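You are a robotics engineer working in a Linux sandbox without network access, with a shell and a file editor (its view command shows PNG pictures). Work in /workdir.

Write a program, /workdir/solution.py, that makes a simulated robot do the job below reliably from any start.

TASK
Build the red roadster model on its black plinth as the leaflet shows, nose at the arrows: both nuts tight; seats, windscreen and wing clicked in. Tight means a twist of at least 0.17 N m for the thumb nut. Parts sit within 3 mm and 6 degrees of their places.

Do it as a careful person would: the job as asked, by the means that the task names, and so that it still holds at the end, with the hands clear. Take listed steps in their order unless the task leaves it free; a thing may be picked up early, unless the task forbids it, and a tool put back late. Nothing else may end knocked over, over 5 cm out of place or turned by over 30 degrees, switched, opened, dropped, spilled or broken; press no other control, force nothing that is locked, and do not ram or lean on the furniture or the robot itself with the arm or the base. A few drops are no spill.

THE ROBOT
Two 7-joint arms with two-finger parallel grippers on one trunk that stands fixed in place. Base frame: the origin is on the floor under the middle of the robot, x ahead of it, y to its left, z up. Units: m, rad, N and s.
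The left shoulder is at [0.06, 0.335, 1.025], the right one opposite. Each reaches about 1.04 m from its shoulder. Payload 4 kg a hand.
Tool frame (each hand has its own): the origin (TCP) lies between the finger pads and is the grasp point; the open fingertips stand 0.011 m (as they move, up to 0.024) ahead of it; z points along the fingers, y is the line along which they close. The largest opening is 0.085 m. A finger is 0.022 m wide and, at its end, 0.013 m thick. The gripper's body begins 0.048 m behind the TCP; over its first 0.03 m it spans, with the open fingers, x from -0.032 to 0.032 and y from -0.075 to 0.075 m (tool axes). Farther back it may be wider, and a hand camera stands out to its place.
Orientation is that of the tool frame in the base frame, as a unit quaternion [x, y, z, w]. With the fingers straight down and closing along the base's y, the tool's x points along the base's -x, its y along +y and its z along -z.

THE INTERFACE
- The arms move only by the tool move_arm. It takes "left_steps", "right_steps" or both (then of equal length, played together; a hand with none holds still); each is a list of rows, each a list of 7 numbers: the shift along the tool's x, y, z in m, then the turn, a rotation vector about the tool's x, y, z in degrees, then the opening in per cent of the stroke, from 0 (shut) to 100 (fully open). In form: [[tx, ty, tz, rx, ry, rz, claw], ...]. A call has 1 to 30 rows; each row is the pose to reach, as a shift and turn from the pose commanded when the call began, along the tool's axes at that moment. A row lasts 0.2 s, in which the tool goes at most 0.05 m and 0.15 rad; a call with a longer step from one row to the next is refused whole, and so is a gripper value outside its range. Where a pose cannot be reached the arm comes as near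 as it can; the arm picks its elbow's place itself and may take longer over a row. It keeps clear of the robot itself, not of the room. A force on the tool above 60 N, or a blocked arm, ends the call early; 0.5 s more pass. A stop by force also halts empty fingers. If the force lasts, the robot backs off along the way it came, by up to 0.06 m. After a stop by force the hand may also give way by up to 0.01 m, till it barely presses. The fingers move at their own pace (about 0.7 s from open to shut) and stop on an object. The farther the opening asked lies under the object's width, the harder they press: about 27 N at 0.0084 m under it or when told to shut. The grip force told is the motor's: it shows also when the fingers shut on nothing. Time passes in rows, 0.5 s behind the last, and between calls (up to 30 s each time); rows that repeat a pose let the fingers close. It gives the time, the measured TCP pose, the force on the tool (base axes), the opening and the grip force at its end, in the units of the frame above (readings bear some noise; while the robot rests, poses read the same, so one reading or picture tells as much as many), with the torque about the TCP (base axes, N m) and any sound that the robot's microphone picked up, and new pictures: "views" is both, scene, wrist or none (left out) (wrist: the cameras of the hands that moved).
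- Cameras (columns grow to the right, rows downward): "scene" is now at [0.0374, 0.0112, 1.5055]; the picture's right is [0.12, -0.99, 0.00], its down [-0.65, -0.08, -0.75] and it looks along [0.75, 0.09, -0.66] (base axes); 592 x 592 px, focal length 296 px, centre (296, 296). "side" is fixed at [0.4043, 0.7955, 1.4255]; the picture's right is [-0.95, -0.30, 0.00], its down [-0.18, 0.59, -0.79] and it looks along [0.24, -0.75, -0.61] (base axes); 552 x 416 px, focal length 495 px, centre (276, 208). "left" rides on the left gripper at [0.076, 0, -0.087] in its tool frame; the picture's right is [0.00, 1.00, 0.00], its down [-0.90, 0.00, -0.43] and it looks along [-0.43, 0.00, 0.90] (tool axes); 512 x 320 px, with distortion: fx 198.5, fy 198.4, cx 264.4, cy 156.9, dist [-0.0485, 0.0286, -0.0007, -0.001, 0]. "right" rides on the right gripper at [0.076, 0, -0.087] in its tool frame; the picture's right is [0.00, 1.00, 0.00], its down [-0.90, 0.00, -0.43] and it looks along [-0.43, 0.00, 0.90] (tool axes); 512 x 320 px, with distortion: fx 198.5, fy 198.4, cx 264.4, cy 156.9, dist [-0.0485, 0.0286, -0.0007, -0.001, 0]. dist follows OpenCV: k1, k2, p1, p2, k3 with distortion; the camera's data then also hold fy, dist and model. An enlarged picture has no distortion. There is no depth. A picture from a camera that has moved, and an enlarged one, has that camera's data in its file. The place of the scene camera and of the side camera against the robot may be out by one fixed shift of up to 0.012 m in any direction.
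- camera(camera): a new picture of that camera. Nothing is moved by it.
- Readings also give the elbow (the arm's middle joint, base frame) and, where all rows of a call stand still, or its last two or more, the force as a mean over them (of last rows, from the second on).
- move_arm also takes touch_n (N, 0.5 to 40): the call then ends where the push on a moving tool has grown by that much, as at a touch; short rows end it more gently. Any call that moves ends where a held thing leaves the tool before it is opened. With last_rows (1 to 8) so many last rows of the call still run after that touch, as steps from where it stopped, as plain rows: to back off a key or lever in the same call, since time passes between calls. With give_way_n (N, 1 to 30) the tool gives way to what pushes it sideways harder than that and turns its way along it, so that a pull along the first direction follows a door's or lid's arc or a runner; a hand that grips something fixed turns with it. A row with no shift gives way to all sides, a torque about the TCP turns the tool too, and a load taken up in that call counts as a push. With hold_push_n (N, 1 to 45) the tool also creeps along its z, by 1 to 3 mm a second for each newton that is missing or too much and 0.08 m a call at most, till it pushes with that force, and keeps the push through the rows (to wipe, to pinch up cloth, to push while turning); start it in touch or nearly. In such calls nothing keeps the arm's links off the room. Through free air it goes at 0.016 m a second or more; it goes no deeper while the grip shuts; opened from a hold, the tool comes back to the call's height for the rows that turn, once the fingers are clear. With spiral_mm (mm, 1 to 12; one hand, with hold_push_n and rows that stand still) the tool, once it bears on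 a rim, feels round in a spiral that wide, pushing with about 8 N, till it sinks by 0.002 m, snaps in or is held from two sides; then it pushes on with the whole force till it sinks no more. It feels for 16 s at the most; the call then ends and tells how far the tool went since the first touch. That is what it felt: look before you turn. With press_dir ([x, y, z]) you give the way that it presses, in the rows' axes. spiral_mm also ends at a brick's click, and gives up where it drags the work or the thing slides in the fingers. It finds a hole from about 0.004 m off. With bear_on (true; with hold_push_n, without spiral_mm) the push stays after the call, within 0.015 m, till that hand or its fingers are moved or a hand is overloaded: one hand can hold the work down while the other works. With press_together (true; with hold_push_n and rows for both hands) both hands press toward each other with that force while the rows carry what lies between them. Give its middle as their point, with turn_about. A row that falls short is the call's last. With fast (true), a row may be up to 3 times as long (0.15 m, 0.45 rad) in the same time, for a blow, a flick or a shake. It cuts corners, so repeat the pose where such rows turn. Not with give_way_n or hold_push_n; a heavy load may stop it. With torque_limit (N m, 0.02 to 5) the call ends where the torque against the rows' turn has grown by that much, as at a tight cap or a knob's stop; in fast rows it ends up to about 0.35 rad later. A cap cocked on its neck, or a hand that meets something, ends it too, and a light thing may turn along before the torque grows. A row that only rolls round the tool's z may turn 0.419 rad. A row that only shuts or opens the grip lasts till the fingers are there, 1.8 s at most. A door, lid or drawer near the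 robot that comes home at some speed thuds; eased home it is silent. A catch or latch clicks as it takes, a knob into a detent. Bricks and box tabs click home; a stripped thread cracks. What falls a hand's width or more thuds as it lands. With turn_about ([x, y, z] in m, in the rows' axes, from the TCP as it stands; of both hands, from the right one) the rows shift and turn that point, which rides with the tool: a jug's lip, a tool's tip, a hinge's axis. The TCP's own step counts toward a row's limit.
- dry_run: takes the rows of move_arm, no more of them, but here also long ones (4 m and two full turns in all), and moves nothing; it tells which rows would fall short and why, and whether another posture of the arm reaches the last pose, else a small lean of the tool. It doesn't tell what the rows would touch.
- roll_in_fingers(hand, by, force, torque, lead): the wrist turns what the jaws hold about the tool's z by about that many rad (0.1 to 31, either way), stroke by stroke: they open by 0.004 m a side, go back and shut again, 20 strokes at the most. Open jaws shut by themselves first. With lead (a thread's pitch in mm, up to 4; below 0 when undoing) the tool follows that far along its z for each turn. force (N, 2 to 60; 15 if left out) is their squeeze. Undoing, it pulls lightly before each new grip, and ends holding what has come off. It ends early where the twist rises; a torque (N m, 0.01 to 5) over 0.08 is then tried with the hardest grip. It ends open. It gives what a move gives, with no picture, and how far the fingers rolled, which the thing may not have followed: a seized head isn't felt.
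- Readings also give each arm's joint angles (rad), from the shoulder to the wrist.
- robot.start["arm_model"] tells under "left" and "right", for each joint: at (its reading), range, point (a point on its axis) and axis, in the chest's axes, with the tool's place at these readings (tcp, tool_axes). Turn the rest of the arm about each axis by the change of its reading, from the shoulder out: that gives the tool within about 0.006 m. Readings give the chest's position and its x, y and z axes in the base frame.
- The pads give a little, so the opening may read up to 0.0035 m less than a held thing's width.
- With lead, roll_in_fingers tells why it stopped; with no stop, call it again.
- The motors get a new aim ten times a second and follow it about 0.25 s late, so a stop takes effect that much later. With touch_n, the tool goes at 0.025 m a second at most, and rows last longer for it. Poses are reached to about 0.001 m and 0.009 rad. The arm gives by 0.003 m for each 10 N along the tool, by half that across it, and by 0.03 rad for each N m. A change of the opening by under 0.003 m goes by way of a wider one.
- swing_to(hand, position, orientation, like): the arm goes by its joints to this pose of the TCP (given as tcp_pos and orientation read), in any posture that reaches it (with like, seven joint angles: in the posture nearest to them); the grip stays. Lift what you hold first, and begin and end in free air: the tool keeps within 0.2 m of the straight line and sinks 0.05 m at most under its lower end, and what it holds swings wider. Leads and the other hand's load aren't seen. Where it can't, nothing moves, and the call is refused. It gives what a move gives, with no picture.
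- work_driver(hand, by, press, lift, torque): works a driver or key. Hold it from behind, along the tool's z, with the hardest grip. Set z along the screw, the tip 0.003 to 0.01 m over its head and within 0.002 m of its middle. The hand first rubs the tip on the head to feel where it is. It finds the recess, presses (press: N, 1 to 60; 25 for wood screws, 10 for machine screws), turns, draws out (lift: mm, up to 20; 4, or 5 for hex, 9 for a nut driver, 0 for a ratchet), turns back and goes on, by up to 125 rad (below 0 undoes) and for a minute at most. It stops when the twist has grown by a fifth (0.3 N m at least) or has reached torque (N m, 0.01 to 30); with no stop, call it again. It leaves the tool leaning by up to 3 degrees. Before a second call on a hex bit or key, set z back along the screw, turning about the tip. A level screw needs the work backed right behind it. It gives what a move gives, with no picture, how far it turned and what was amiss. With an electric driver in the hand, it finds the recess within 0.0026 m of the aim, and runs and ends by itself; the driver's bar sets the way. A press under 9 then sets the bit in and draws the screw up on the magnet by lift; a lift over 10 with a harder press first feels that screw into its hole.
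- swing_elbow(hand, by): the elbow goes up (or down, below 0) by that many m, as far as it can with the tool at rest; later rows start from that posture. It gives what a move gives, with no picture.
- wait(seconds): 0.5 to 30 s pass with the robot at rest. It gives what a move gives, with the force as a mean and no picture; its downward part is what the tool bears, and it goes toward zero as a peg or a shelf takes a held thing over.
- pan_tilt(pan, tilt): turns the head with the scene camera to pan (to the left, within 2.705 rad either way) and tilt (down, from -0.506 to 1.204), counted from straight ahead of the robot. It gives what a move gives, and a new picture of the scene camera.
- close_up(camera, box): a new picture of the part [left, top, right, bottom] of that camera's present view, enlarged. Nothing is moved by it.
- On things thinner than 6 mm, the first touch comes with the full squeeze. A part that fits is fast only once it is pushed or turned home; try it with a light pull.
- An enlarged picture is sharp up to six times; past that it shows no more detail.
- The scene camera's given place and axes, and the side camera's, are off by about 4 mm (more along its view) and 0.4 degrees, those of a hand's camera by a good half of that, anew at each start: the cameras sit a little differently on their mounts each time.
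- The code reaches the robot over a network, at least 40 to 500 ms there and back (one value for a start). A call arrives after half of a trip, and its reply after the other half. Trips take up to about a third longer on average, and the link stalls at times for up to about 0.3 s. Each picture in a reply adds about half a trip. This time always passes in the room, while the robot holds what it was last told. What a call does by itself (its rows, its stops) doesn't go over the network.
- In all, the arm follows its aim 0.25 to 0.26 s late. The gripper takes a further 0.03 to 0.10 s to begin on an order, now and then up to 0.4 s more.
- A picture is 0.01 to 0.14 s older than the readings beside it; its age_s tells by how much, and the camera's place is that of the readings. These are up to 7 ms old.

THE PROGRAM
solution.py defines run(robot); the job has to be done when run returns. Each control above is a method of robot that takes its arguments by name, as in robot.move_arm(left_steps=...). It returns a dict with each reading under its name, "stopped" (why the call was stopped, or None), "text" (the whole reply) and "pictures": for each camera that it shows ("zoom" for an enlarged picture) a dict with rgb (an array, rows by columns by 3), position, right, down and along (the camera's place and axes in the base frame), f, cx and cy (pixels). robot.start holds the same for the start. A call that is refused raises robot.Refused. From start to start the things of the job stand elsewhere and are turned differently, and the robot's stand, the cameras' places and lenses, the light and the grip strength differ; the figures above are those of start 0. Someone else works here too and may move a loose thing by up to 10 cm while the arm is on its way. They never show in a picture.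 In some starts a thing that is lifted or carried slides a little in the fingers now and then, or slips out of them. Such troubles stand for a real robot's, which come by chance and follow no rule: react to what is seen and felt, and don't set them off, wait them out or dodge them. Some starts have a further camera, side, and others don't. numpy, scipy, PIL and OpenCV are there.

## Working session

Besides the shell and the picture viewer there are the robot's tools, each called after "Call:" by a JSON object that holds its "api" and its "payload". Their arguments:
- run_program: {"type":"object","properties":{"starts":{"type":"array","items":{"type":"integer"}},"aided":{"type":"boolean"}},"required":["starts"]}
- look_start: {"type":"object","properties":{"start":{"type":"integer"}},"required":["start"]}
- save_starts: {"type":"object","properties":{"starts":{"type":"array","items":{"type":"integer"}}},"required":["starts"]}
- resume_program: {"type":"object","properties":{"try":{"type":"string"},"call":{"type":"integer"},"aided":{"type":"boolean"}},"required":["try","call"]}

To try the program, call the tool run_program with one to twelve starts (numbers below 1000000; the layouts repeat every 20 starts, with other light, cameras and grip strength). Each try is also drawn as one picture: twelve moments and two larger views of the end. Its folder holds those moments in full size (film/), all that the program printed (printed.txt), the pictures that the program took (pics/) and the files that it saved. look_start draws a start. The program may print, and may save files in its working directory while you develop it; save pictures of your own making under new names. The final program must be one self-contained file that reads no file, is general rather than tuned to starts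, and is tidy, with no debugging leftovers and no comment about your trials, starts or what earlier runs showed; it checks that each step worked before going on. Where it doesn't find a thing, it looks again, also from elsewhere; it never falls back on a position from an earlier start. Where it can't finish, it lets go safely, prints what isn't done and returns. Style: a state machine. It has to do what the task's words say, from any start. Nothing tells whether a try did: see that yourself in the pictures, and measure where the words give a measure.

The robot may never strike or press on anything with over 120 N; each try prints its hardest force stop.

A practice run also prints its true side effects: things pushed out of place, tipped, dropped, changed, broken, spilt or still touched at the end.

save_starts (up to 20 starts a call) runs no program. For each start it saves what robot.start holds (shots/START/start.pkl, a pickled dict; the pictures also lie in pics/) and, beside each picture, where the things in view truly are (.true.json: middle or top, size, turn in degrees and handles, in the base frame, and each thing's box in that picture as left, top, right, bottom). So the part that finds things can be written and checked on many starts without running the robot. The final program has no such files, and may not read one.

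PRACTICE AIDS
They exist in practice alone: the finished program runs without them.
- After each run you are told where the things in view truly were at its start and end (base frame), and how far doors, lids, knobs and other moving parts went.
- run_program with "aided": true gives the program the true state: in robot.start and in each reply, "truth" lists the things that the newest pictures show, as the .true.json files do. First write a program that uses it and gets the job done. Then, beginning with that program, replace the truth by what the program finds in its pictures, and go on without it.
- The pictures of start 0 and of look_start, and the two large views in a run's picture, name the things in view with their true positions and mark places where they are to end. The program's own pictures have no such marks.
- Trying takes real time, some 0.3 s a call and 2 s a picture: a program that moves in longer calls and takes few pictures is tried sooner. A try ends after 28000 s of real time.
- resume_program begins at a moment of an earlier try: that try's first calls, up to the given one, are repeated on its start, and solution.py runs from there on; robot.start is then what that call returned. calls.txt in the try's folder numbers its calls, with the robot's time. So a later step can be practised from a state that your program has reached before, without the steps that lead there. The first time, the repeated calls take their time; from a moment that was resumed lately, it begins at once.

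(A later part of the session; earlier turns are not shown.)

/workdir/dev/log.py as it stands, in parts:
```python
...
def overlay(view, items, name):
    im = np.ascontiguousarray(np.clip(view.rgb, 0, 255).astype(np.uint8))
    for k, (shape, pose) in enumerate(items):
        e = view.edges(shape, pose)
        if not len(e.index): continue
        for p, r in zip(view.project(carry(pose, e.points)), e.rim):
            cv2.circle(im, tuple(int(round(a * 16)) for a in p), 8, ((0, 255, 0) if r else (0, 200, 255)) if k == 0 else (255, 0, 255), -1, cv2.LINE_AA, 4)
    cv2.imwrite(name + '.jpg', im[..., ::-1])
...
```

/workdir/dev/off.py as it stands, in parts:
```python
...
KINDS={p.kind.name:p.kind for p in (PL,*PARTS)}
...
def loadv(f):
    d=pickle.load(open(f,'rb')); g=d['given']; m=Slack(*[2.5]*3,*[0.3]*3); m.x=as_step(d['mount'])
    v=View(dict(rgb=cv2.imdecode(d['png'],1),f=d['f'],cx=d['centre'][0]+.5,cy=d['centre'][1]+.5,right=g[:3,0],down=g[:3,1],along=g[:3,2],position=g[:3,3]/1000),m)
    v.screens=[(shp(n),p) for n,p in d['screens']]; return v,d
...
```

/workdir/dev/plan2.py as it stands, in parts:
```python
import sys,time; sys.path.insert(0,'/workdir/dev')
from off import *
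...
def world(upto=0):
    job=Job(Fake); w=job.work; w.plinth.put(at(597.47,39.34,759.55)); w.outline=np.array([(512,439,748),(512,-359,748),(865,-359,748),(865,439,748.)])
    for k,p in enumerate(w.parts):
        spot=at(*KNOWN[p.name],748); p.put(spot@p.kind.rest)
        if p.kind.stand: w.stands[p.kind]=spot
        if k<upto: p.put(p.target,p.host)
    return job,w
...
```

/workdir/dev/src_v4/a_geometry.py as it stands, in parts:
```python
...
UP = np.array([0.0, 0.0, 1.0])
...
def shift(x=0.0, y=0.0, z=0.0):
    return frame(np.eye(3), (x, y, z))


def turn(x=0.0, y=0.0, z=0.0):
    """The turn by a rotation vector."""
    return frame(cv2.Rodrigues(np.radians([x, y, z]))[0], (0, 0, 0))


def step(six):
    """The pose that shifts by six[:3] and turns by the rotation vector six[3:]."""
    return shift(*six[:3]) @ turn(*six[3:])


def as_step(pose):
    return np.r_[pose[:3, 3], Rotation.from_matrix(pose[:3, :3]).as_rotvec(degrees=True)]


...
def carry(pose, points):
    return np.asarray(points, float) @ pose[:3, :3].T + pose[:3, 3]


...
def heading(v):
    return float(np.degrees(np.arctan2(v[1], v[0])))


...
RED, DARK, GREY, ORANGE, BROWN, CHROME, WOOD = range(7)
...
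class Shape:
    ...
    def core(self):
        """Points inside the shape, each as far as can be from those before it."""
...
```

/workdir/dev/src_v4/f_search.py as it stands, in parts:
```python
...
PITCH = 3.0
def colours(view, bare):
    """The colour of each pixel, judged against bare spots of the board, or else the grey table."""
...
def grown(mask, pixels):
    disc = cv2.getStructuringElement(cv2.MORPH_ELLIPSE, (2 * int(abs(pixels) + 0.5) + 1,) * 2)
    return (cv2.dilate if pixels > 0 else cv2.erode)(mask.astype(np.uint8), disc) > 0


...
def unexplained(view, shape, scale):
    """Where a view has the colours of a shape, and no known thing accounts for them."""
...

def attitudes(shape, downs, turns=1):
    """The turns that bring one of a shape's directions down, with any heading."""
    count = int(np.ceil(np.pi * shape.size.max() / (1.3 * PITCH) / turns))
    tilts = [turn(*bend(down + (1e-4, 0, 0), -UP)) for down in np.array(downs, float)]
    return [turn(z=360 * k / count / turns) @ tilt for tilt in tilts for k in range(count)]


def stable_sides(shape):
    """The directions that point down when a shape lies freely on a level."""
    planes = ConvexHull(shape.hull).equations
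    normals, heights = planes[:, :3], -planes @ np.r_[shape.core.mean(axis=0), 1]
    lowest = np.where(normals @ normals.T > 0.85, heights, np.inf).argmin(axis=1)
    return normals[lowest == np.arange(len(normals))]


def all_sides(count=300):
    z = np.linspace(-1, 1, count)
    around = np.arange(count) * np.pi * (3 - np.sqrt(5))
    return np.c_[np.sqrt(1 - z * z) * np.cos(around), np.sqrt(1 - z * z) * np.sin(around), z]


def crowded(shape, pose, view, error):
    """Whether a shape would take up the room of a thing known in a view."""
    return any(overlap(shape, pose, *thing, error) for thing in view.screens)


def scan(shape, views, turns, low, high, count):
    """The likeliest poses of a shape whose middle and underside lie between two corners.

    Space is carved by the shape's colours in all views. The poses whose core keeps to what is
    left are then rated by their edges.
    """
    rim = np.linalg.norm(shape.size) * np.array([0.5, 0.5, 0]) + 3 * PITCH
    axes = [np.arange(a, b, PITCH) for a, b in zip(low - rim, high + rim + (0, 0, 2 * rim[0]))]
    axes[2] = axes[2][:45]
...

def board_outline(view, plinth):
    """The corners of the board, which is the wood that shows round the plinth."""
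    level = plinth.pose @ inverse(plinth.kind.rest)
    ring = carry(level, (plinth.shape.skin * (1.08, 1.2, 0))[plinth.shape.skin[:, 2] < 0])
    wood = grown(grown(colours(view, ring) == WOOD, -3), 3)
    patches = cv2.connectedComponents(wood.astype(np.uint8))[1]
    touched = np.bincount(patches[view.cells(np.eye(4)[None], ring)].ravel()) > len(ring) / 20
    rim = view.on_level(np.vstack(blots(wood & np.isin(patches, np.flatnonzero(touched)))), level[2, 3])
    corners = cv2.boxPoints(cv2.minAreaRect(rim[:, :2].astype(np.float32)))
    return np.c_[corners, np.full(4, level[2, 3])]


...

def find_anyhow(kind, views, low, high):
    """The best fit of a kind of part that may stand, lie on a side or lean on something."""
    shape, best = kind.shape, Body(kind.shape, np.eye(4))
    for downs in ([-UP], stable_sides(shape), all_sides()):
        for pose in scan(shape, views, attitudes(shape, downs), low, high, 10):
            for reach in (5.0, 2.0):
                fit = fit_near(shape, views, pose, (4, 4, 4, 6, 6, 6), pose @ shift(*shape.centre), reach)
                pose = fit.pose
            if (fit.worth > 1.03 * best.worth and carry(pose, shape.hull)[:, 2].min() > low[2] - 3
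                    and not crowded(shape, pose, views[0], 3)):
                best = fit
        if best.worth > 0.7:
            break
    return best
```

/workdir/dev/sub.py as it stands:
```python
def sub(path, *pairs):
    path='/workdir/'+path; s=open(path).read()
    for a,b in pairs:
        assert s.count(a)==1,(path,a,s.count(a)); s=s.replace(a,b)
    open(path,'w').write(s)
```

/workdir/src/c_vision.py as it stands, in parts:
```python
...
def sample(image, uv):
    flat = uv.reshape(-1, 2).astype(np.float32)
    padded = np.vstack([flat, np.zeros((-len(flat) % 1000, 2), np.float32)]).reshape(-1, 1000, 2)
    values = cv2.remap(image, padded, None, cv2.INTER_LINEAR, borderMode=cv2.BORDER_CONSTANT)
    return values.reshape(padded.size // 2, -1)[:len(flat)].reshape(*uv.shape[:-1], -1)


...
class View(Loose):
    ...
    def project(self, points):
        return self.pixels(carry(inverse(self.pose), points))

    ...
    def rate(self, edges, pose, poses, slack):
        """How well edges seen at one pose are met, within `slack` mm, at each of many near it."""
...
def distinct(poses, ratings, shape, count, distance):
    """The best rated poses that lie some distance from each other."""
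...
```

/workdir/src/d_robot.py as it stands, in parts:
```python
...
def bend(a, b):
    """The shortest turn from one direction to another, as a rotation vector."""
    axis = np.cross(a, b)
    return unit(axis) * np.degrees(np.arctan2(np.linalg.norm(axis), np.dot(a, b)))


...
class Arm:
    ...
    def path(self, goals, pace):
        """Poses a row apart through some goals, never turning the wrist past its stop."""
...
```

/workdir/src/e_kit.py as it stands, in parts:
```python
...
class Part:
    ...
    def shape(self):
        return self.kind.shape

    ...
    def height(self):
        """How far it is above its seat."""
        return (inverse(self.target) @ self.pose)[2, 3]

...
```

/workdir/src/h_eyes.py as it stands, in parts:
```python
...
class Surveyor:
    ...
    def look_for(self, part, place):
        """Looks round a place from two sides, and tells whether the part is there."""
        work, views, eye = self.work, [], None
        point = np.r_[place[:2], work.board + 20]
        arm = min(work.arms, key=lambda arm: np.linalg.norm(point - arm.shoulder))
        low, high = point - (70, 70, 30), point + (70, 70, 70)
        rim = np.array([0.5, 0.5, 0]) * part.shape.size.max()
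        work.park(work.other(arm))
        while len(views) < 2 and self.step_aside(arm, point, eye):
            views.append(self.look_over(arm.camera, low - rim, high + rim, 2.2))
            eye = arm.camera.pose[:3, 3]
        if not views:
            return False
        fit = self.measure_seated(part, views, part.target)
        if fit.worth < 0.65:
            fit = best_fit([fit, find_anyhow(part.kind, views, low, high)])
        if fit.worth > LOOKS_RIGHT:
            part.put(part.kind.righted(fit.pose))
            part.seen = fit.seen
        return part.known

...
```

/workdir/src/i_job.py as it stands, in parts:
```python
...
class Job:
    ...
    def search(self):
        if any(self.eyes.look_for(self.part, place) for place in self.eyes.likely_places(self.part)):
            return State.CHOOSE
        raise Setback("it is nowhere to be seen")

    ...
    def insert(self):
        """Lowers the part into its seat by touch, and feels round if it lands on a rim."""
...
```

```bash
cd /workdir; grep -n "class Shape" -A130 src/a_geometry.py; for f in runs/01[5-8]_*/log.txt; do grep -E '^  f[0-9]+_.*_search ' $f | sed "s|^|$(dirname $f | sed 's|runs/||')|" ; done | cut -c1-150 | head -150
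```

```text
148:class Shape:
149-    """Solids and marks, with points sampled along every edge that can show in a picture."""
150-
151-    def __init__(self, solids, marks=(), spacing=1.5):
152-        self.solids, self.marks = solids, marks
153-        hulls = [solid.hull() for solid in solids]
154-        self.planes = np.vstack([planes for planes, _ in hulls])
155-        self.starts = np.cumsum([0] + [len(planes) for planes, _ in hulls[:-1]])
156-        lines, first = [], 0
157-        for solid, (_, edges) in zip(solids, hulls):
158-            lines += [(first + i, first + j, *n1, *n2, solid.radius, solid.colour, n1 @ n2 < 0.6)
159-                      for i, j, n1, n2 in edges]
160-            first += len(solid.points)
161-        for mark in marks:
162-            lines += [(first + i, first + i + 1, *mark.normal, *mark.normal, 0, CHROME, True)
163-                      for i in range(len(mark.points) - 1)]
164-            first += len(mark.points)
165-        points = np.vstack([piece.points for piece in (*solids, *marks)])
166-        lines = np.array(lines, float)
167-        ends = lines[:, :2].astype(int)
168-        lengths = np.linalg.norm(points[ends[:, 1]] - points[ends[:, 0]], axis=1)
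169-        counts = np.where(lengths < 0.3, 0, np.ceil(lengths / spacing)).astype(int)
170-        share = np.concatenate([(np.arange(n) + 0.5) / max(n, 1) for n in counts])[:, None]
171-        lines, ends = np.repeat(lines, counts, 0), np.repeat(ends, counts, 0)
172-        at = points[ends[:, 0]] * (1 - share) + points[ends[:, 1]] * share
173-        n1, n2, radius = lines[:, 2:5], lines[:, 5:8], lines[:, 8:9]
174-        bare = (np.all(n1 == n2, axis=1) | (np.minimum(self.gap(at + (radius + 0.4) * n1),
175-                                                       self.gap(at + (radius + 0.4) * n2)) > 0.3))
176-        self.ends, self.share, self.at = ends[bare], share[bare], at[bare]
177-        self.tangent = unit(points[self.ends[:, 1]] - points[self.ends[:, 0]])
178-        self.n1, self.n2, self.radius = n1[bare], n2[bare], radius[bare]
179-        self.colour, self.crease = lines[bare, 9].astype(int), lines[bare, 10] > 0
180-        self.skin = self.at + self.radius * unit(self.n1 + self.n2)
181-        self.hull = self.skin[ConvexHull(self.skin).vertices]
182-        self.centre, self.size = (self.hull.min(0) + self.hull.max(0)) / 2, np.ptp(self.hull, axis=0)
183-        self.no_edges = Edges(*np.zeros((6, 0)))
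184-        self.bounds = self.around(0)
185-
186-    @functools.cached_property
187-    def core(self):
188-        """Points inside the shape, each as far as can be from those before it."""
189-        inner = []
190-        for solid in self.solids:
191-            corners, middle = solid.points[::len(solid.points) // 16 + 1], solid.points.mean(axis=0)
192-            inner += [0.4 * (a + b) + 0.2 * middle for a in corners for b in corners]
193-        inner, chosen = np.array(inner), []
194-        distances = np.linalg.norm(inner - self.centre, axis=1)
195-        for _ in range(40):
196-            chosen.append(inner[distances.argmax()])
197-            distances = np.minimum(distances, np.linalg.norm(inner - chosen[-1], axis=1))
198-        return np.array(chosen)
199-
200-    def around(self, margin):
201-        """The corners of a box that leaves a margin round the shape."""
202-        return self.centre + (self.size / 2 + margin) * list(itertools.product((-1, 1), repeat=3))
203-
204-    def gap(self, points):
205-        """About how far each point is from the shape; below zero inside it."""
206-        heights = points @ self.planes[:, :3].T + self.planes[:, 3]
207-        return np.maximum.reduceat(heights, self.starts, axis=1).min(axis=1)
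208-
209-    def hides(self, points, eye):
210-        """Whether the shape lies between each point and the eye."""
211-        rays = eye - points
212-        aside = np.linalg.norm(np.cross(unit(rays), self.centre - eye), axis=1)
213-        hidden = aside < np.linalg.norm(self.size) / 2
214-        if not hidden.any():
215-            return hidden
216-        height = points[hidden] @ self.planes[:, :3].T + self.planes[:, 3]
217-        slope = rays[hidden] @ self.planes[:, :3].T
218-        slope[np.abs(slope) < 1e-9] = 1e-9
219-        cross = -height / slope
220-        enter = np.maximum.reduceat(np.where(slope < 0, cross, 0.0), self.starts, axis=1)
221-        leave = np.minimum.reduceat(np.where(slope > 0, cross, 1.0), self.starts, axis=1)
222-        hidden[hidden] = (enter < leave).any(axis=1)
223-        return hidden
224-
225-    def edges_seen(self, pose, eye, screens=(), most=10000):
226-        """The edge points that an eye sees of the shape at a pose; screens are (shape, pose)."""
227-        eye = carry(inverse(pose), eye)
228-        sight = unit(eye - self.at)
229-        facing1, facing2 = (self.n1 * sight).sum(1), (self.n2 * sight).sum(1)
230-        rim = facing1 * facing2 < 0
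231-        index = np.flatnonzero(rim | (self.crease & (np.minimum(facing1, facing2) > 0.12)))
232-        index = index[::len(index) // most + 1]
233-        rim, sight, tangent = rim[index], sight[index], self.tangent[index]
234-        mean = unit(self.n1[index] + self.n2[index])
235-        across = np.cross(tangent, sight)
236-        seen = np.linalg.norm(across, axis=1) > 0.25
237-        across = unit(across) * np.sign((across * mean).sum(1, keepdims=True))
238-        outward = np.where(rim[:, None], across, mean)
239-        points = self.at[index] + self.radius[index] * outward
240-        probes = points + outward * (0.3 + 0.5 * self.radius[index]) + 0.3 * sight
241-        seen[seen] = ~self.hides(probes[seen], eye)
242-        for shape, place in screens:
243-            into = inverse(place) @ pose
244-            if shape is not self or np.linalg.norm(carry(into, self.centre) - self.centre) > 20:
245-                seen[seen] = ~shape.hides(carry(into, probes[seen]), carry(into, eye))
246-        weight = np.where(rim, 1.0, 0.6 / (1 + 3 * self.radius[index, 0]))
247-        return Edges(index, points, tangent, outward, rim, weight).pick(seen)
248-
249-    def information(self, pose, eye, screens):
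250-        """How firmly the edges that an eye sees hold the shape's pose, as a 6 x 6 matrix."""
251-        edges = self.edges_seen(pose, eye, screens)
252-        sights = edges.points - carry(inverse(pose), eye)
253-        across = unit(np.cross(edges.tangent, sights))
254-        rates = np.c_[across, np.cross(edges.points - self.centre, across) / self.size.max()]
255-        nearness = 300 / np.maximum(np.linalg.norm(sights, axis=1), 250)
256-        return (rates.T * edges.weight * nearness ** 2) @ rates
257-
258-
259-def clearance(one, pose, other, other_pose, enough=10.0):
260-    """About how far two shapes are from each other, up to `enough`; below zero if they overlap."""
261-    least = enough
262-    between = np.linalg.norm(carry(pose, one.centre) - carry(other_pose, other.centre))
263-    if between > (np.linalg.norm(one.size) + np.linalg.norm(other.size)) / 2 + enough:
264-        return least
265-    for a, b, into in ((one, other, inverse(other_pose) @ pose), (other, one, inverse(pose) @ other_pose)):
266-        points = carry(into, a.skin)
267-        points = points[np.all(np.abs(points - b.centre) < b.size / 2 + enough, axis=1)]
268-        if len(points):
269-            least = min(least, b.gap(points).min())
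270-    return float(least)
271-
272-
273-def overlap(one, pose, other, other_pose, error):
274-    """Whether two shapes share more room than an error of so many mm can explain."""
275-    gap = clearance(one, pose, other, other_pose)
276-    shared = gap < 1 and np.mean(other.gap(carry(inverse(other_pose) @ pose, one.core)) < 0.7)
277-    return gap < -error or shared > error / 12
278-
015_start2  f047_roll_hoop_search roll hoop 0.00/0 moved [ 0.  0.  0.  0. -0.  0.]
015_start2  f048_roll_hoop_search roll hoop 0.33/360 moved [805.2  275.37 846.98  -4.91 -13.62   1.65]
015_start2  f049_roll_hoop_search roll hoop 0.00/0 moved [ 0.  0.  0.  0. -0.  0.]
015_start2  f050_roll_hoop_search roll hoop 0.41/437 moved [811.34 297.81 832.3  -74.29 -20.92  -4.14]
015_start2  f051_roll_hoop_search roll hoop 0.00/0 moved [ 0.  0.  0.  0. -0.  0.]
016_start100  f109_left_flank_search left flank 0.47/136 moved [ 1.36  0.14  2.06 -1.76  1.14 -0.56]
016_start100  f110_left_flank_search left flank 0.69/766 moved [655.2  338.56 749.39  -1.35   1.5   89.88]
016_start100  f125_left_flank_search roll hoop 0.58/157 moved [0.02 0.8  0.   0.16 0.2  1.89]
016_start100  f126_left_flank_search left flank 0.28/224 moved [-2.   -0.06 -1.84 -2.78 -0.2  -0.49]
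016_start100  f127_left_flank_search left flank 0.79/853 moved [809.58 128.55 748.06  -0.25  -0.32  89.46]
016_start101  f051_right_seat_search roll hoop 0.61/157 moved [-1.5   0.11 -0.03  0.03  0.22  2.12]
016_start101  f052_right_seat_search seat 0.00/0 moved [-0.  0.  0. -0. -0. -0.]
016_start101  f053_right_seat_search seat 0.88/376 moved [ 573.88 -232.5   747.93    0.73   -0.23   97.61]
016_start101  f110_left_flank_search left flank 0.33/150 moved [-0.18  0.9  -1.54 -2.13 -0.23 -0.69]
016_start101  f111_left_flank_search left flank 0.71/837 moved [811.71 180.74 754.13   1.7   -2.76  90.12]
016_start102  f051_right_seat_search seat 0.00/0 moved [ 0. -0.  0. -0. -0. -0.]
016_start102  f052_right_seat_search seat 0.86/384 moved [ 634.4  -213.51  747.85    0.57    0.01  102.92]
016_start103  f109_windscreen_search windscreen 0.31/574 moved [ 3.45 -0.26 -3.93  0.63 -2.16  0.78]
016_start103  f110_windscreen_search windscreen 0.00/0 moved [0. 0. 0. 0. 0. 0.]
016_start103  f111_windscreen_search windscreen 0.00/0 moved [-0.  0.  0.  0. -0.  0.]
016_start103  f112_windscreen_search windscreen 0.86/735 moved [ 731.82 -238.86  758.49    4.74   -5.3    89.82]
016_start103  f113_windscreen_search windscreen 0.00/0 moved [-0.  0.  0.  0. -0.  0.]
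016_start103  f114_windscreen_search windscreen 0.87/704 moved [ 731.75 -238.97  758.38    5.15   -5.38   89.76]
016_start103  f115_windscreen_search windscreen 0.43/510 moved [ 3.37 -1.63 -4.86 -0.37 -3.08  0.14]
016_start103  f116_windscreen_search windscreen 0.24/656 moved [633.53  39.43 811.25 -83.26 -47.28  38.55]
016_start103  f117_windscreen_search windscreen 0.00/0 moved [-0.  0.  0.  0. -0.  0.]
016_start103  f118_windscreen_search windscreen 0.88/734 moved [ 731.57 -238.97  758.66    4.88   -5.22   89.76]
016_start103  f121_windscreen_search roll hoop 0.65/157 moved [-1.74  0.07 -0.03  0.18  0.21  2.15]
016_start103  f122_windscreen_search windscreen 0.00/0 moved [-0.  0.  0.  0. -0.  0.]
016_start103  f123_windscreen_search windscreen 0.86/704 moved [ 731.91 -238.83  758.27    5.28   -5.77   89.84]
016_start103  f124_windscreen_search windscreen 0.35/583 moved [ 3.87 -0.41 -3.15  0.53  2.8   0.83]
016_start103  f125_windscreen_search windscreen 0.00/0 moved [0. 0. 0. 0. 0. 0.]
016_start103  f126_windscreen_search windscreen 0.00/0 moved [-0.  0.  0.  0. -0.  0.]
016_start103  f127_windscreen_search windscreen 0.86/735 moved [ 731.83 -239.15  758.8     4.85   -5.41   89.8 ]
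016_start103  f130_windscreen_search roll hoop 0.65/157 moved [-1.81  0.07 -0.04  0.15  0.2   2.21]
016_start103  f131_windscreen_search windscreen 0.00/0 moved [-0.  0.  0.  0. -0.  0.]
016_start103  f132_windscreen_search windscreen 0.86/704 moved [ 731.95 -238.95  758.3     5.21   -5.78   89.82]
016_start103  f133_windscreen_search windscreen 0.37/610 moved [ 3.66 -0.49 -1.75 -0.73  3.19  0.73]
016_start103  f134_windscreen_search windscreen 0.00/0 moved [0. 0. 0. 0. 0. 0.]
016_start103  f135_windscreen_search windscreen 0.00/0 moved [-0.  0.  0.  0. -0.  0.]
016_start103  f136_windscreen_search windscreen 0.85/735 moved [ 731.98 -238.9   758.57    5.05   -5.58   89.85]
016_start105  f105_left_flank_search roll hoop 0.61/157 moved [0.46 0.48 0.01 0.47 0.03 1.19]
016_start105  f106_left_flank_search left flank 0.27/232 moved [-0.17 -1.66  0.22 -1.09 -0.04 -0.02]
016_start105  f107_left_flank_search left flank 0.76/889 moved [811.21 130.65 747.33  -0.1   -0.01  90.44]
016_start105  f144_windscreen_search wing 0.00/324 moved [ 1.87  3.04 -0.   -0.   -0.02  1.73]
016_start105  f145_windscreen_search roll hoop 0.00/160 moved [-1.07  0.32  0.   -0.01 -0.   -4.78]
016_start105  f146_windscreen_search windscreen 0.00/91 moved [1.21 2.82 7.75 0.03 0.04 0.12]
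016_start105  f147_windscreen_search windscreen 0.74/647 moved [764.39  66.2  793.12   1.1   -1.08  92.01]
016_start106  f005_floor_pan_search roll hoop 0.64/157 moved [-1.36  0.25 -0.03 -0.27  0.2   3.25]
016_start106  f006_floor_pan_search floor pan 0.06/1791 moved [-3.29  3.65  5.29  0.61 -0.19 -0.2 ]
016_start106  f007_floor_pan_search floor pan 0.77/2324 moved [745.06  40.47 747.14   0.03   0.12  89.  ]
016_start106  f108_left_flank_search roll hoop 0.62/157 moved [-5.03 -2.15 -0.1   0.36 -0.18  1.81]
016_start106  f109_left_flank_search left flank 0.39/159 moved [ 1.06  0.66  0.2  -0.26 -1.17 -1.43]
016_start106  f110_left_flank_search left flank 0.71/838 moved [813.48 181.74 753.92   1.84  -2.67  90.16]
016_start107  f105_left_flank_search left flank 0.34/352 moved [-0.38 -0.35 -1.96 -0.23 -1.86 -0.97]
016_start107  f106_left_flank_search left flank 0.71/842 moved [662.01 343.24 750.04  -2.16   1.52  99.04]
016_start107  f121_left_flank_search roll hoop 0.63/158 moved [-6.66 -4.59 -0.07 -0.06 -0.08  0.91]
016_start107  f122_left_flank_search left flank 0.24/150 moved [-0.29  2.86  0.76 -1.71  0.32  0.19]
016_start107  f123_left_flank_search left flank 0.74/862 moved [810.22 184.9  751.89   1.32  -1.65  89.95]
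017_start108  f070_front_nut_search thumb nut 0.00/0 moved [-0.  0.  0.  0. -0. -0.]
017_start108  f071_front_nut_search thumb nut 0.81/301 moved [ 652.66 -240.47  747.27   -0.62   -3.83   55.47]
017_start109  f012_front_wheel_set_search wheel set 0.26/108 moved [ 1.5   5.16  7.24  0.8  -0.    0.17]
017_start109  f013_front_wheel_set_search wheel set 0.75/854 moved [561.15 394.67 765.12  -5.57  -1.18  91.16]
017_start111  f105_windscreen_search windscreen 0.00/0 moved [-0.  0. -0.  0.  0.  0.]
017_start111  f106_windscreen_search windscreen 0.85/647 moved [ 732.78 -239.68  758.19    4.49   -4.8    89.8 ]
017_start112  f113_windscreen_search roll hoop 0.64/156 moved [ 0.75  0.71 -0.01  0.07 -2.84  1.97]
017_start112  f114_windscreen_search windscreen 0.00/0 moved [ 0.  0. -0.  0. -0.  0.]
017_start112  f115_windscreen_search windscreen 0.85/704 moved [ 732.91 -239.47  758.54    5.16   -5.57   89.88]
017_start112  f128_roll_hoop_search roll hoop 0.00/0 moved [-0. -0.  0.  0.  0. -0.]
017_start112  f129_roll_hoop_search roll hoop 0.63/536 moved [814.98 310.52 747.51  19.97  94.84 -15.59]
017_start114  f019_rear_wheel_set_search roll hoop 0.64/157 moved [ 0.22  1.43 -0.03  0.07  0.2   2.47]
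017_start114  f020_rear_wheel_set_search wheel set 0.00/0 moved [-0. -0.  0.  0.  0. -0.]
017_start114  f021_rear_wheel_set_search wheel set 0.88/848 moved [768.07 395.5  768.85  -1.4   -1.15 -90.02]
017_start114  f059_bonnet_search bonnet 0.35/386 moved [ 3.96 -2.51 -6.54  0.61  2.85  0.29]
017_start114  f060_bonnet_search bonnet 0.87/706 moved [591.31 282.75 747.28  -0.08   0.35  90.2 ]
017_start115  f055_bonnet_search bonnet 0.41/415 moved [-0.49  1.19 -1.84  0.73 -2.65 -0.13]
017_start115  f056_bonnet_search bonnet 0.83/754 moved [564.69 291.71 747.27  -0.15   0.11  89.77]
017_start116  f005_floor_pan_search roll hoop 0.64/156 moved [ 1.43 -1.01 -0.07  0.02 -3.97  1.92]
017_start116  f006_floor_pan_search floor pan 0.09/2213 moved [ 3.2  -3.76  5.91  0.78 -0.42  0.56]
017_start116  f007_floor_pan_search floor pan 0.77/2476 moved [660.84  41.42 760.4    4.31   4.13  91.4 ]
017_start116  f066_right_seat_search roll hoop 0.27/171 moved [ 4.48 -4.57 -0.11  0.17  9.32 -8.99]
017_start116  f067_right_seat_search seat 0.00/0 moved [ 0.  0.  0.  0. -0. -0.]
017_start116  f068_right_seat_search seat 0.86/545 moved [704.25 368.13 777.08  -8.54   8.32  87.91]
017_start116  f079_right_seat_search seat 0.00/0 moved [ 0. -0.  0.  0.  0.  0.]
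017_start116  f080_right_seat_search seat 0.71/453 moved [753.55 369.5  775.58  -8.59   8.21  90.26]
017_start117  f005_floor_pan_search floor pan 0.05/1788 moved [-2.24  3.41  7.39 -0.35 -0.32 -0.08]
017_start117  f006_floor_pan_search floor pan 0.77/2284 moved [734.44  70.14 747.18  -0.12  -0.15  90.9 ]
017_start117  f101_right_flank_search roll hoop 0.64/157 moved [ 1.21 -0.18  0.01  0.07 -3.68  1.95]
017_start117  f102_right_flank_search right flank 0.31/490 moved [-0.48  1.29 -0.5  -1.4   0.17  0.01]
017_start117  f103_right_flank_search right flank 0.73/1062 moved [ 806.79 -127.6   747.81   -0.17   -0.11   90.27]
017_start118  f027_dashboard_search dashboard 0.00/0 moved [ 0.  0.  0.  0.  0. -0.]
017_start118  f028_dashboard_search dashboard 0.83/578 moved [ 738.63 -169.06  745.14   -0.59   -1.42   91.01]
017_start119  f105_windscreen_search windscreen 0.00/0 moved [ 0.  0.  0.  0. -0.  0.]
017_start119  f106_windscreen_search windscreen 0.83/704 moved [ 732.45 -239.08  758.25    5.11   -5.64   89.93]
018_start200  f005_floor_pan_search floor pan 0.05/2267 moved [-3.2  -2.81  3.45 -1.73  0.84 -0.61]
018_start201  f005_floor_pan_search roll hoop 0.64/159 moved [-0.27 -0.51  0.01 -0.    1.56 -0.22]
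018_start201  f006_floor_pan_search floor pan 0.05/1960 moved [-0.49 -0.65 -2.83  0.08 -0.13  0.26]
018_start201  f007_floor_pan_search floor pan 0.78/2303 moved [741.78  41.37 747.2    0.07   0.04  90.07]
018_start201  f032_dashboard_search dashboard 0.33/472 moved [ 3.12 -4.14 -6.95 -1.82 -0.74  1.  ]
018_start202  f005_floor_pan_search floor pan 0.05/1792 moved [ 2.91  0.17  9.78  0.38  0.67 -0.14]
018_start202  f006_floor_pan_search floor pan 0.76/2342 moved [751.32 110.74 747.68  -0.01   0.03  90.65]
018_start202  f009_floor_pan_search floor pan 0.09/1995 moved [-1.06  3.4  -9.42  1.26  1.32 -0.65]
018_start202  f010_floor_pan_search floor pan 0.69/2504 moved [671.68  67.54 759.36   9.36   9.54  90.33]
018_start202  f020_front_wheel_set_search wheel set 0.25/380 moved [-0.01 -1.07 -2.9   2.03  0.07 -1.28]
018_start202  f021_front_wheel_set_search wheel set 0.00/0 moved [0. 0. 0. 0. 0. 0.]
018_start202  f022_front_wheel_set_search wheel set 0.16/778 moved [ 0.34  3.55  2.65 -1.13  0.18 -1.19]
018_start202  f023_front_wheel_set_search wheel set 0.20/425 moved [605.4  137.95 853.75  77.76 -63.24 -61.43]
018_start202  f024_front_wheel_set_search wheel set 0.21/652 moved [ 2.31 -0.82  7.21  0.52 -0.09 -0.59]
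018_start202  f025_front_wheel_set_search wheel set 0.21/504 moved [588.07  39.57 870.89  35.16 131.51  72.24]
018_start202  f026_front_wheel_set_search wheel set 0.00/0 moved [ 0. -0. -0.  0.  0. -0.]
018_start202  f027_front_wheel_set_search wheel set 0.18/830 moved [ 446.92 -195.87  848.52   87.95  -89.11   54.06]
018_start202  f028_front_wheel_set_search wheel set 0.00/0 moved [ 0. -0. -0.  0.  0. -0.]
018_start202  f029_front_wheel_set_search wheel set 0.00/0 moved [0. 0. 0. 0. 0. 0.]
018_start202  f030_front_wheel_set_search wheel set 0.00/0 moved [ 0. -0. -0.  0.  0. -0.]
018_start202  f031_front_wheel_set_search wheel set 0.17/785 moved [ 445.57 -365.77  843.25   -0.51    2.02 -123.52]
018_start202  f032_front_wheel_set_search wheel set 0.18/765 moved [ 2.02  0.09  0.27  0.17  0.33 -0.02]
018_start202  f033_front_wheel_set_search wheel set 0.19/770 moved [ 566.48  215.28  837.15   -7.78    0.03 -100.27]
018_start202  f034_front_wheel_set_search wheel set 0.17/776 moved [ 0.09  3.58  2.8  -0.79  0.2  -0.71]
018_start202  f035_front_wheel_set_search wheel set 0.20/425 moved [ 605.29  137.08  854.24   46.36 -100.64 -103.57]
018_start202  f036_front_wheel_set_search wheel set 0.21/650 moved [ 2.54 -0.23  7.01 -0.96 -0.13 -1.87]
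018_start202  f037_front_wheel_set_search wheel set 0.25/500 moved [587.16  40.48 869.71  60.68  23.08   2.11]
018_start202  f038_front_wheel_set_search wheel set 0.00/0 moved [ 0. -0. -0.  0.  0. -0.]
018_start202  f039_front_wheel_set_search wheel set 0.18/831 moved [ 447.77 -195.26  848.01   85.89  -89.51   55.77]
018_start202  f040_front_wheel_set_search wheel set 0.00/0 moved [ 0. -0. -0.  0.  0. -0.]
018_start202  f041_front_wheel_set_search wheel set 0.00/0 moved [0. 0. 0. 0. 0. 0.]
018_start202  f042_front_wheel_set_search wheel set 0.00/0 moved [ 0. -0. -0.  0.  0. -0.]
018_start202  f043_front_wheel_set_search wheel set 0.16/804 moved [ 447.17 -362.69  844.91   -0.13    0.33   59.17]
018_start202  f044_front_wheel_set_search wheel set 0.23/375 moved [-0.05 -1.26 -2.87  2.94  0.01 -1.38]
018_start202  f045_front_wheel_set_search wheel set 0.00/0 moved [0. 0. 0. 0. 0. 0.]
018_start202  f046_front_wheel_set_search wheel set 0.15/689 moved [-3.22  1.16 -6.38 -1.37  0.11  1.28]
018_start202  f047_front_wheel_set_search wheel set 0.21/531 moved [ 615.34   20.67  864.97   26.    -82.95 -153.43]
018_start202  f048_front_wheel_set_search wheel set 0.16/691 moved [ 0.87 -0.35  6.94  2.49 -0.11 -3.13]
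018_start202  f049_front_wheel_set_search wheel set 0.20/751 moved [549.13 -41.39 867.63 100.6   73.87 -38.26]
018_start202  f050_front_wheel_set_search wheel set 0.34/179 moved [-3.3   2.2   0.35  3.38  0.01 -0.61]
018_start202  f051_front_wheel_set_search wheel set 0.14/825 moved [ 445.26 -200.38  783.74   66.12 -129.18   18.8 ]
018_start202  f052_front_wheel_set_search wheel set 0.00/0 moved [ 0. -0. -0.  0.  0. -0.]
018_start202  f053_front_wheel_set_search wheel set 0.00/0 moved [0. 0. 0. 0. 0. 0.]
018_start202  f054_front_wheel_set_search wheel set 0.00/0 moved [ 0. -0. -0.  0.  0. -0.]
018_start202  f055_front_wheel_set_search wheel set 0.13/855 moved [ 410.32 -403.49  813.57  -18.23  120.78   20.17]
018_start202  f056_front_wheel_set_search wheel set 0.24/375 moved [-0.29 -0.84 -3.4  -0.04  0.15  0.28]
018_start202  f057_front_wheel_set_search wheel set 0.00/0 moved [0. 0. 0. 0. 0. 0.]
018_start202  f058_front_wheel_set_search wheel set 0.16/775 moved [1.06 3.41 2.17 0.13 0.24 0.25]
018_start202  f059_front_wheel_set_search wheel set 0.19/401 moved [599.07 133.09 849.76  52.13  96.42  91.22]
018_start202  f060_front_wheel_set_search wheel set 0.22/665 moved [ 2.06 -0.52  7.43 -0.76 -0.05 -1.89]
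018_start202  f061_front_wheel_set_search wheel set 0.20/494 moved [586.08  36.44 875.61  34.89 105.32  42.  ]
018_start202  f062_front_wheel_set_search wheel set 0.30/168 moved [-0.44  1.13 -1.72  1.32  0.03  2.51]
018_start202  f063_front_wheel_set_search wheel set 0.15/828 moved [ 444.59 -200.84  783.72    3.46    0.28   53.85]
018_start202  f064_front_wheel_set_search wheel set 0.00/0 moved [ 0. -0. -0.  0.  0. -0.]
018_start202  f065_front_wheel_set_search wheel set 0.00/0 moved [0. 0. 0. 0. 0. 0.]
018_start202  f066_front_wheel_set_search wheel set 0.00/0 moved [ 0. -0. -0.  0.  0. -0.]
```

```bash
cd /workdir; cat > /tmp/p1.py <<'EOF'
import sys; sys.path.insert(0,'/workdir/dev')
from sub import sub
s=open('/workdir/src/f_search.py').read()
a=s.index('def scan(shape'); b=s.index('def board_outline')
new='''def placings(shape, views, turns, low, high, pitch):
    """For each of some turns of a shape, the places at which its core keeps to its colours.

    Space is carved by these colours in all views. Yields, patch by patch of the board, the
    shares of the core that lie in what is left, the turn, and the places.
    """
    rim = np.linalg.norm(shape.size) * np.array([0.5, 0.5, 0]) + 3 * pitch
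    axes = [np.arange(a, b, pitch) for a, b in zip(low - rim, high + rim + (0, 0, 2 * rim[0]))]
    axes[2] = axes[2][:int(150 / pitch)]
    space = np.stack(np.meshgrid(*axes, indexing="ij", copy=False), axis=-1, dtype=np.float32)
    hint = np.zeros(space.shape[:3], np.float32)
    for view in views:
        scale = view.f / np.linalg.norm(view.pose[:3, 3] - (low + high) / 2)
        blur = pitch * scale / 1.5
        chart = grown(unexplained(view, shape, scale), blur) + 0.5
        chart = np.minimum(chart * grown(view.colours != WOOD, blur), 1).astype(np.float32)
        hint += (sample(chart - 0.5, view.project(space))[..., 0] + 0.5) / len(views)
    inside = np.all((space[..., :2] >= low[:2]) & (space[..., :2] <= high[:2]), axis=-1)
    spots = np.flatnonzero(inside & maximum_filter(hint > 0.7, 5))
    space, strides = space.reshape(-1, 3), np.array(hint.strides) // hint.itemsize
    anchor = shape.core[np.linalg.norm(shape.core - shape.centre, axis=1).argmin()]
    levels = space[spots, 2]
    for pose in turns:
        pose = pose @ shift(*-anchor)
        under = carry(pose, shape.hull)[:, 2].min()
        left = spots[(levels + under >= low[2] - pitch / 2) & (levels + under < high[2] + pitch / 2)]
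        total = np.zeros(len(left), np.float32)
        for k, offset in enumerate(np.rint(carry(pose, shape.core) / pitch).astype(int) @ strides):
            total = total + hint.take(left + offset, mode="clip")
            keep = total >= 0.8 * k - 0.6
            left, total = left[keep], total[keep]
            if not len(left):
                break
        places = space[left].astype(float)
        places[:, 2] = np.clip(places[:, 2] + under, low[2], high[2]) - under
        patches = (places[:, :2] // 100) @ (1, 100)
        for own in (patches == patch for patch in np.unique(patches)):
            yield total[own] / len(shape.core), pose, places[own]


def scan(shape, views, turns, low, high, count, pitch=PITCH):
    """The likeliest poses, by colours and then by edges, of a shape between two corners.

    The corners bound its middle on the level, and its underside in height.
    """
    groups, found, ratings = placings(shape, views, turns, low, high, pitch), [], []
    for shares, pose, places in heapq.nlargest(900, groups, key=lambda group: group[0].max()):
        poses = np.tile(pose, (len(places), 1, 1))
        poses[:, :3, 3] += places
        middle, rating = poses[shares.argmax()], np.zeros(len(poses))
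        for view in views:
            edges = view.edges(shape, middle, 150)
            if len(edges.index) >= 10:
                rating += view.rate(edges, middle, poses, pitch) / (edges.weight.sum() + 5)
        best = np.argsort(-rating * shares)[:10]
        found.append(poses[best])
        ratings.append((rating * shares)[best])
    best = distinct(np.vstack(found), np.concatenate(ratings), shape, 5 * count, 8) if found else []
    free = (pose for pose in best if not crowded(shape, pose, views[0], 2 * pitch))
    return itertools.islice(free, count)


'''
s=s[:a]+new+s[b:]
open('/workdir/src/f_search.py','w').write(s)
sub('src/f_search.py',
('''def attitudes(shape, downs, turns=1):
    """The turns that bring one of a shape's directions down, with any heading."""
    count = int(np.ceil(np.pi * shape.size.max() / (1.3 * PITCH) / turns))
    tilts = [turn(*bend(down + (1e-4, 0, 0), -UP)) for down in np.array(downs, float)]
    return [turn(z=360 * k / count / turns) @ tilt for tilt in tilts for k in range(count)]
''','''def attitudes(shape, downs, turns=1, pitch=PITCH):
    """The turns that bring one of a shape's directions down, with any heading."""
    count = int(np.ceil(np.pi * shape.size.max() / (1.3 * pitch) / turns))
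    tilts = [turn(*bend(down + (1e-4, 0, 0), -UP)) for down in np.array(downs, float)]
    headings = [turn(z=360 * k / count / turns) for k in range(count)]
    return (yaw @ tilt for tilt in tilts for yaw in headings)
'''),
('''    for downs in ([-UP], stable_sides(shape), all_sides()):
        for pose in scan(shape, views, attitudes(shape, downs), low, high, 10):
            for reach in (5.0, 2.0):
''','''    coarse = max(PITCH, shape.size.max() / 36)
    for downs, pitch in (([-UP], PITCH), (stable_sides(shape), coarse), (all_sides(), coarse)):
        for pose in scan(shape, views, attitudes(shape, downs, 1, pitch), low, high, 10, pitch):
            for reach in (pitch + 2, 2.0):
'''))
EOF
python3 /tmp/p1.py; sed -n 1,30p src/a_geometry.py; cat dev/plan2.py
```

```text
"""Builds the roadster model on its plinth.

Every part is known by its shape alone. The head camera proposes where a part lies, a hand
camera measures it by fitting the shape's edges, and the same fit tells how the part sits in
the fingers, where its place on the car is, and whether it has arrived there.

Lengths are in mm and angles in degrees. A pose is a 4 x 4 matrix. The frame of every part is
that of the car: x to the nose, y to the car's left, z up.
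"""
import collections
import enum
import functools
import itertools
from dataclasses import dataclass, field, replace

import cv2
import numpy as np
from scipy.ndimage import distance_transform_edt, maximum_filter
from scipy.spatial import ConvexHull
from scipy.spatial.transform import Rotation

# ---------------------------------------------------------------------------------------------
# Poses
# ---------------------------------------------------------------------------------------------

UP = np.array([0.0, 0.0, 1.0])


def unit(v):
    v = np.asarray(v, float)
import sys,time; sys.path.insert(0,'/workdir/dev')
from off import *
def at(x,y,z): return shift(x,y,z)@turn(z=90)
KNOWN = {'floor pan': (743.4, 39.7), 'front wheel set': (606.5, 393.3), 'rear wheel set': (766.5, 393.3), 'dashboard': (732.9, -172.65),
         'centre console': (629, -210.7), 'left seat': (559, -185.4), 'right seat': (559, -253.4), 'bonnet': (563.5, 292.66),
         'rear deck': (656.65, 288.8), 'front nut': (618, -320.8), 'rear nut': (556, -320.8), 'left flank': (882.55, 208.5),
         'right flank': (792.1, -127.5), 'windscreen': (732.9, -238.7), 'wing': (733, -315.65), 'roll hoop': (746.3, 289.5)}
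class Fake: start=pickle.load(open('/workdir/shots/0/start.pkl','rb'))
def world(upto=0):
    job=Job(Fake); w=job.work; w.plinth.put(at(597.47,39.34,759.55)); w.outline=np.array([(512,439,748),(512,-359,748),(865,-359,748),(865,439,748.)])
    for k,p in enumerate(w.parts):
        spot=at(*KNOWN[p.name],748); p.put(spot@p.kind.rest)
        if p.kind.stand: w.stands[p.kind]=spot
        if k<upto: p.put(p.target,p.host)
    return job,w
if __name__=='__main__':
    job,w=world()
    for p in w.parts:
        t0=time.time(); g=job.plan.best_grasp(p); job.part,job.grasp=p,g
        hs=np.arange(p.depth+12,120,3); h=next(h for h in hs if all(clearance(p.shape,p.target@shift(*p.berth,h),*t)>=10 for t in w.things(p)))
        print(p.name,g.arm.name,'%.2f'%g.cost,g.grip.at,g.grip.play,g.cant,attitude(p.pose@g.entry)[0].round(),'stand-off %.0f'%apart(w.stand_off(g.arm,p.pose@g.entry),p.pose@g.entry)[0],'hover',h,'%.1fs'%(time.time()-t0))
        p.put(p.target,p.host)
```

```bash
cd /workdir; sed -i 's/^import functools$/import functools\nimport heapq/' src/a_geometry.py; cat > dev/regress.py <<'EOF'
"""replays find_anyhow on the dumped views of searches that found their part"""
import sys,time,re,os,resource; sys.path.insert(0,'/workdir/dev')
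from plan2 import *
import off
cv2.setNumThreads(1)
def cases():
    for log in sorted(glob.glob('/workdir/runs/01[6-9]_*/log.txt')+glob.glob('/workdir/runs/02*/log.txt')):
        d=os.path.dirname(log)
        for m in re.finditer(r'^  f(\d+)_(\S+)_search (.+?) (\d\.\d\d)/(\d+) moved \[(.*)\]',open(log).read(),re.M):
            six=np.array(m[6].split(),float)
            if six[0]>300 and float(m[4])>0.55:
                f='%s/f%03d_%s_search'%(d,int(m[1])-1,m[2])
                if os.path.exists(f+'_1.pkl'): yield f,m[3],float(m[4]),six
def views_of(f):
    views=[loadv(f+'_%d.pkl'%k)[0] for k in (0,1)]
    job,w=world(0); w.things=lambda *a: views[0].screens; spots,room=w.spots()
    for v in views: v.colours=colours(v,spots[room>12])
    return views
if __name__=='__main__':
    part,of=int(sys.argv[1]),int(sys.argv[2]); pat=sys.argv[3] if len(sys.argv)>3 else ''
    for n,(f,kind,score,six) in enumerate(c for c in cases() if re.search(pat,c[0])):
        if n%of!=part: continue
        views=views_of(f); k=KINDS[kind]; truth=step(six); c=carry(truth,k.shape.centre)
        point=np.r_[c[:2]+np.random.default_rng(n).uniform(-35,35,2),768.]; low,high=search_box(k.shape,point)
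        t0=time.time(); b=find_anyhow(k,views,low,high)
        print(f[14:],'%.2f -> %.2f'%(score,b.score),'off %.1f'%np.linalg.norm(carry(b.pose,k.shape.centre)-c),'%.0fs'%(time.time()-t0),resource.getrusage(resource.RUSAGE_SELF).ru_maxrss>>10,flush=True)
EOF
python3 - <<'EOF'
import sys; sys.path.insert(0,'/workdir/dev')
from sub import sub
sub('src/f_search.py',('''def find_anyhow(kind''','''def search_box(shape, point):
    """The corners between which to look for a shape that may have fallen near a point."""
    half = max(70, shape.size.max() / 2.5)
    return point - (half, half, 40), point + (half, half, 70)


def find_anyhow(kind'''))
sub('src/h_eyes.py',('''point - (70, 70, 30), point + (70, 70, 70)''','search_box(part.shape, point)'))
from off import *
print({k:s.size.round().tolist() for k,s in SHAPES.items()})
EOF
export OMP_NUM_THREADS=1 OPENBLAS_NUM_THREADS=1; (python3 dev/regress.py 0 2 > /tmp/r0.txt 2>&1 &  python3 dev/regress.py 1 2 > /tmp/r1.txt 2>&1; wait); sort /tmp/r0.txt /tmp/r1.txt
```

```text
{'plinth': [319.0, 143.0, 83.0], 'floor pan': [285.0, 107.0, 31.0], 'wheel set': [44.0, 124.0, 44.0], 'dashboard': [21.0, 90.0, 43.0], 'centre console': [50.0, 12.0, 25.0], 'seat': [35.0, 28.0, 51.0], 'bonnet': [110.0, 56.0, 30.0], 'rear deck': [104.0, 56.0, 30.0], 'thumb nut': [24.0, 24.0, 10.0], 'left flank': [290.0, 37.0, 53.0], 'right flank': [290.0, 37.0, 53.0], 'windscreen': [22.0, 90.0, 37.0], 'wing': [25.0, 100.0, 33.0], 'roll hoop': [5.0, 45.0, 37.0], 'windscreen stand': [21.0, 44.0, 9.0], 'wing stand': [30.0, 24.0, 12.0], 'roll hoop stand': [15.0, 60.0, 12.0]}
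016_start100/f109_left_flank_search 0.69 -> 0.69 off 0.0 51s 414
016_start100/f126_left_flank_search 0.79 -> 0.79 off 0.0 10s 423
016_start101/f052_right_seat_search 0.88 -> 0.88 off 0.0 3s 414
016_start101/f110_left_flank_search 0.71 -> 0.70 off 0.0 55s 570
016_start102/f051_right_seat_search 0.86 -> 0.86 off 0.0 5s 414
016_start103/f111_windscreen_search 0.86 -> 0.86 off 0.0 4s 570
016_start103/f113_windscreen_search 0.87 -> 0.88 off 0.0 4s 414
016_start103/f117_windscreen_search 0.88 -> 0.88 off 0.0 3s 570
016_start103/f122_windscreen_search 0.86 -> 0.86 off 0.0 3s 414
016_start103/f126_windscreen_search 0.86 -> 0.86 off 0.0 4s 570
016_start103/f131_windscreen_search 0.86 -> 0.86 off 0.0 4s 414
016_start103/f135_windscreen_search 0.85 -> 0.85 off 0.0 4s 570
016_start105/f106_left_flank_search 0.76 -> 0.76 off 0.0 9s 491
016_start105/f146_windscreen_search 0.74 -> 0.74 off 0.0 7s 570
016_start106/f006_floor_pan_search 0.77 -> 0.77 off 0.0 51s 548
016_start106/f109_left_flank_search 0.71 -> 0.71 off 0.0 9s 570
016_start107/f105_left_flank_search 0.71 -> 0.71 off 0.0 7s 631
016_start107/f122_left_flank_search 0.74 -> 0.75 off 0.0 9s 570
017_start108/f070_front_nut_search 0.81 -> 0.81 off 0.0 2s 631
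017_start109/f012_front_wheel_set_search 0.75 -> 0.75 off 0.0 6s 570
017_start111/f105_windscreen_search 0.85 -> 0.85 off 0.0 3s 631
017_start112/f114_windscreen_search 0.85 -> 0.85 off 0.0 4s 570
017_start112/f128_roll_hoop_search 0.63 -> 0.63 off 0.1 97s 631
017_start114/f020_rear_wheel_set_search 0.88 -> 0.88 off 0.0 4s 570
017_start114/f059_bonnet_search 0.87 -> 0.87 off 0.0 6s 631
017_start115/f055_bonnet_search 0.83 -> 0.83 off 0.0 6s 570
017_start116/f006_floor_pan_search 0.77 -> 0.77 off 0.0 23s 631
017_start116/f067_right_seat_search 0.86 -> 0.86 off 0.0 8s 570
017_start116/f079_right_seat_search 0.71 -> 0.71 off 0.0 104s 631
017_start117/f005_floor_pan_search 0.77 -> 0.77 off 0.0 37s 570
017_start117/f102_right_flank_search 0.73 -> 0.73 off 0.0 7s 631
017_start118/f027_dashboard_search 0.83 -> 0.83 off 0.0 3s 570
017_start119/f105_windscreen_search 0.83 -> 0.83 off 0.0 3s 631
018_start201/f006_floor_pan_search 0.78 -> 0.78 off 0.0 33s 570
018_start202/f005_floor_pan_search 0.76 -> 0.76 off 0.0 41s 631
018_start202/f009_floor_pan_search 0.69 -> 0.69 off 0.0 83s 645
018_start203/f005_floor_pan_search 0.76 -> 0.76 off 0.0 30s 684
018_start203/f024_rear_wheel_set_search 0.88 -> 0.88 off 0.0 3s 645
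018_start203/f057_right_seat_search 0.82 -> 0.82 off 0.0 26s 684
018_start203/f068_bonnet_search 0.85 -> 0.85 off 0.0 6s 645
018_start203/f119_right_flank_search 0.73 -> 0.73 off 0.0 8s 684
018_start203/f136_wing_search 0.88 -> 0.83 off 21.6 2s 645
018_start203/f139_wing_search 0.87 -> 0.87 off 0.0 5s 684
```

```bash
cd /workdir; export OMP_NUM_THREADS=1; grep -n "wing" runs/018_start203/log.txt | grep -E "search|DROP|^[0-9]+:wing" | cut -c1-170; cat > /tmp/t12.py <<'EOF'
import sys; sys.path.insert(0,'/workdir/dev')
from regress import *
for n,(f,kind,score,six) in enumerate(cases()):
    if 'f136_wing' not in f: continue
    views=views_of(f); k=KINDS[kind]; truth=step(six); c=carry(truth,k.shape.centre)
    point=np.r_[c[:2]+np.random.default_rng(n).uniform(-35,35,2),768.]; low,high=search_box(k.shape,point)
    b=find_anyhow(k,views,low,high); print(b.score,b.count,as_step(b.pose),six)
    ims=[]
    for j,v in enumerate(views):
        for nm,p in (('a',b.pose),('b',truth)):
            overlay(v,[(k.shape,p)],'/tmp/o.png'); im=cv2.imread('/tmp/o.png'); u=v.project(c).astype(int)
            im=cv2.copyMakeBorder(im,200,200,200,200,0); ims.append(im[u[1]:u[1]+400,u[0]:u[0]+400])
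    cv2.imwrite('/tmp/o.png',np.vstack([np.hstack(ims[:2]),np.hstack(ims[2:])]))
EOF
python3 /tmp/t12.py
```

```text
796:   DROP wing row 13 of 20 at [ 629. -137.  888.]
800:wing: it has left the fingers
812:  f136_wing_search wing 0.21/288 moved [ 5.12  0.45  1.76 -1.87  2.09 -0.88]
813:  f137_wing_search wing 0.88/557 moved [ 651.59 -239.34  751.84  125.87  128.08   -0.82]
830:wing: it has left the fingers
842:  f139_wing_search wing 0.25/514 moved [ 4.47 -2.68  8.12 -1.06 -0.8  -1.56]
843:  f140_wing_search wing 0.87/575 moved [ 653.97 -209.59  759.93  -62.39   73.84   61.67]
0.8281629501094846 514 [ 651.56 -239.27  755.88   -0.7    -0.79  -88.97] [ 651.59 -239.34  751.84  125.87  128.08   -0.82]
```

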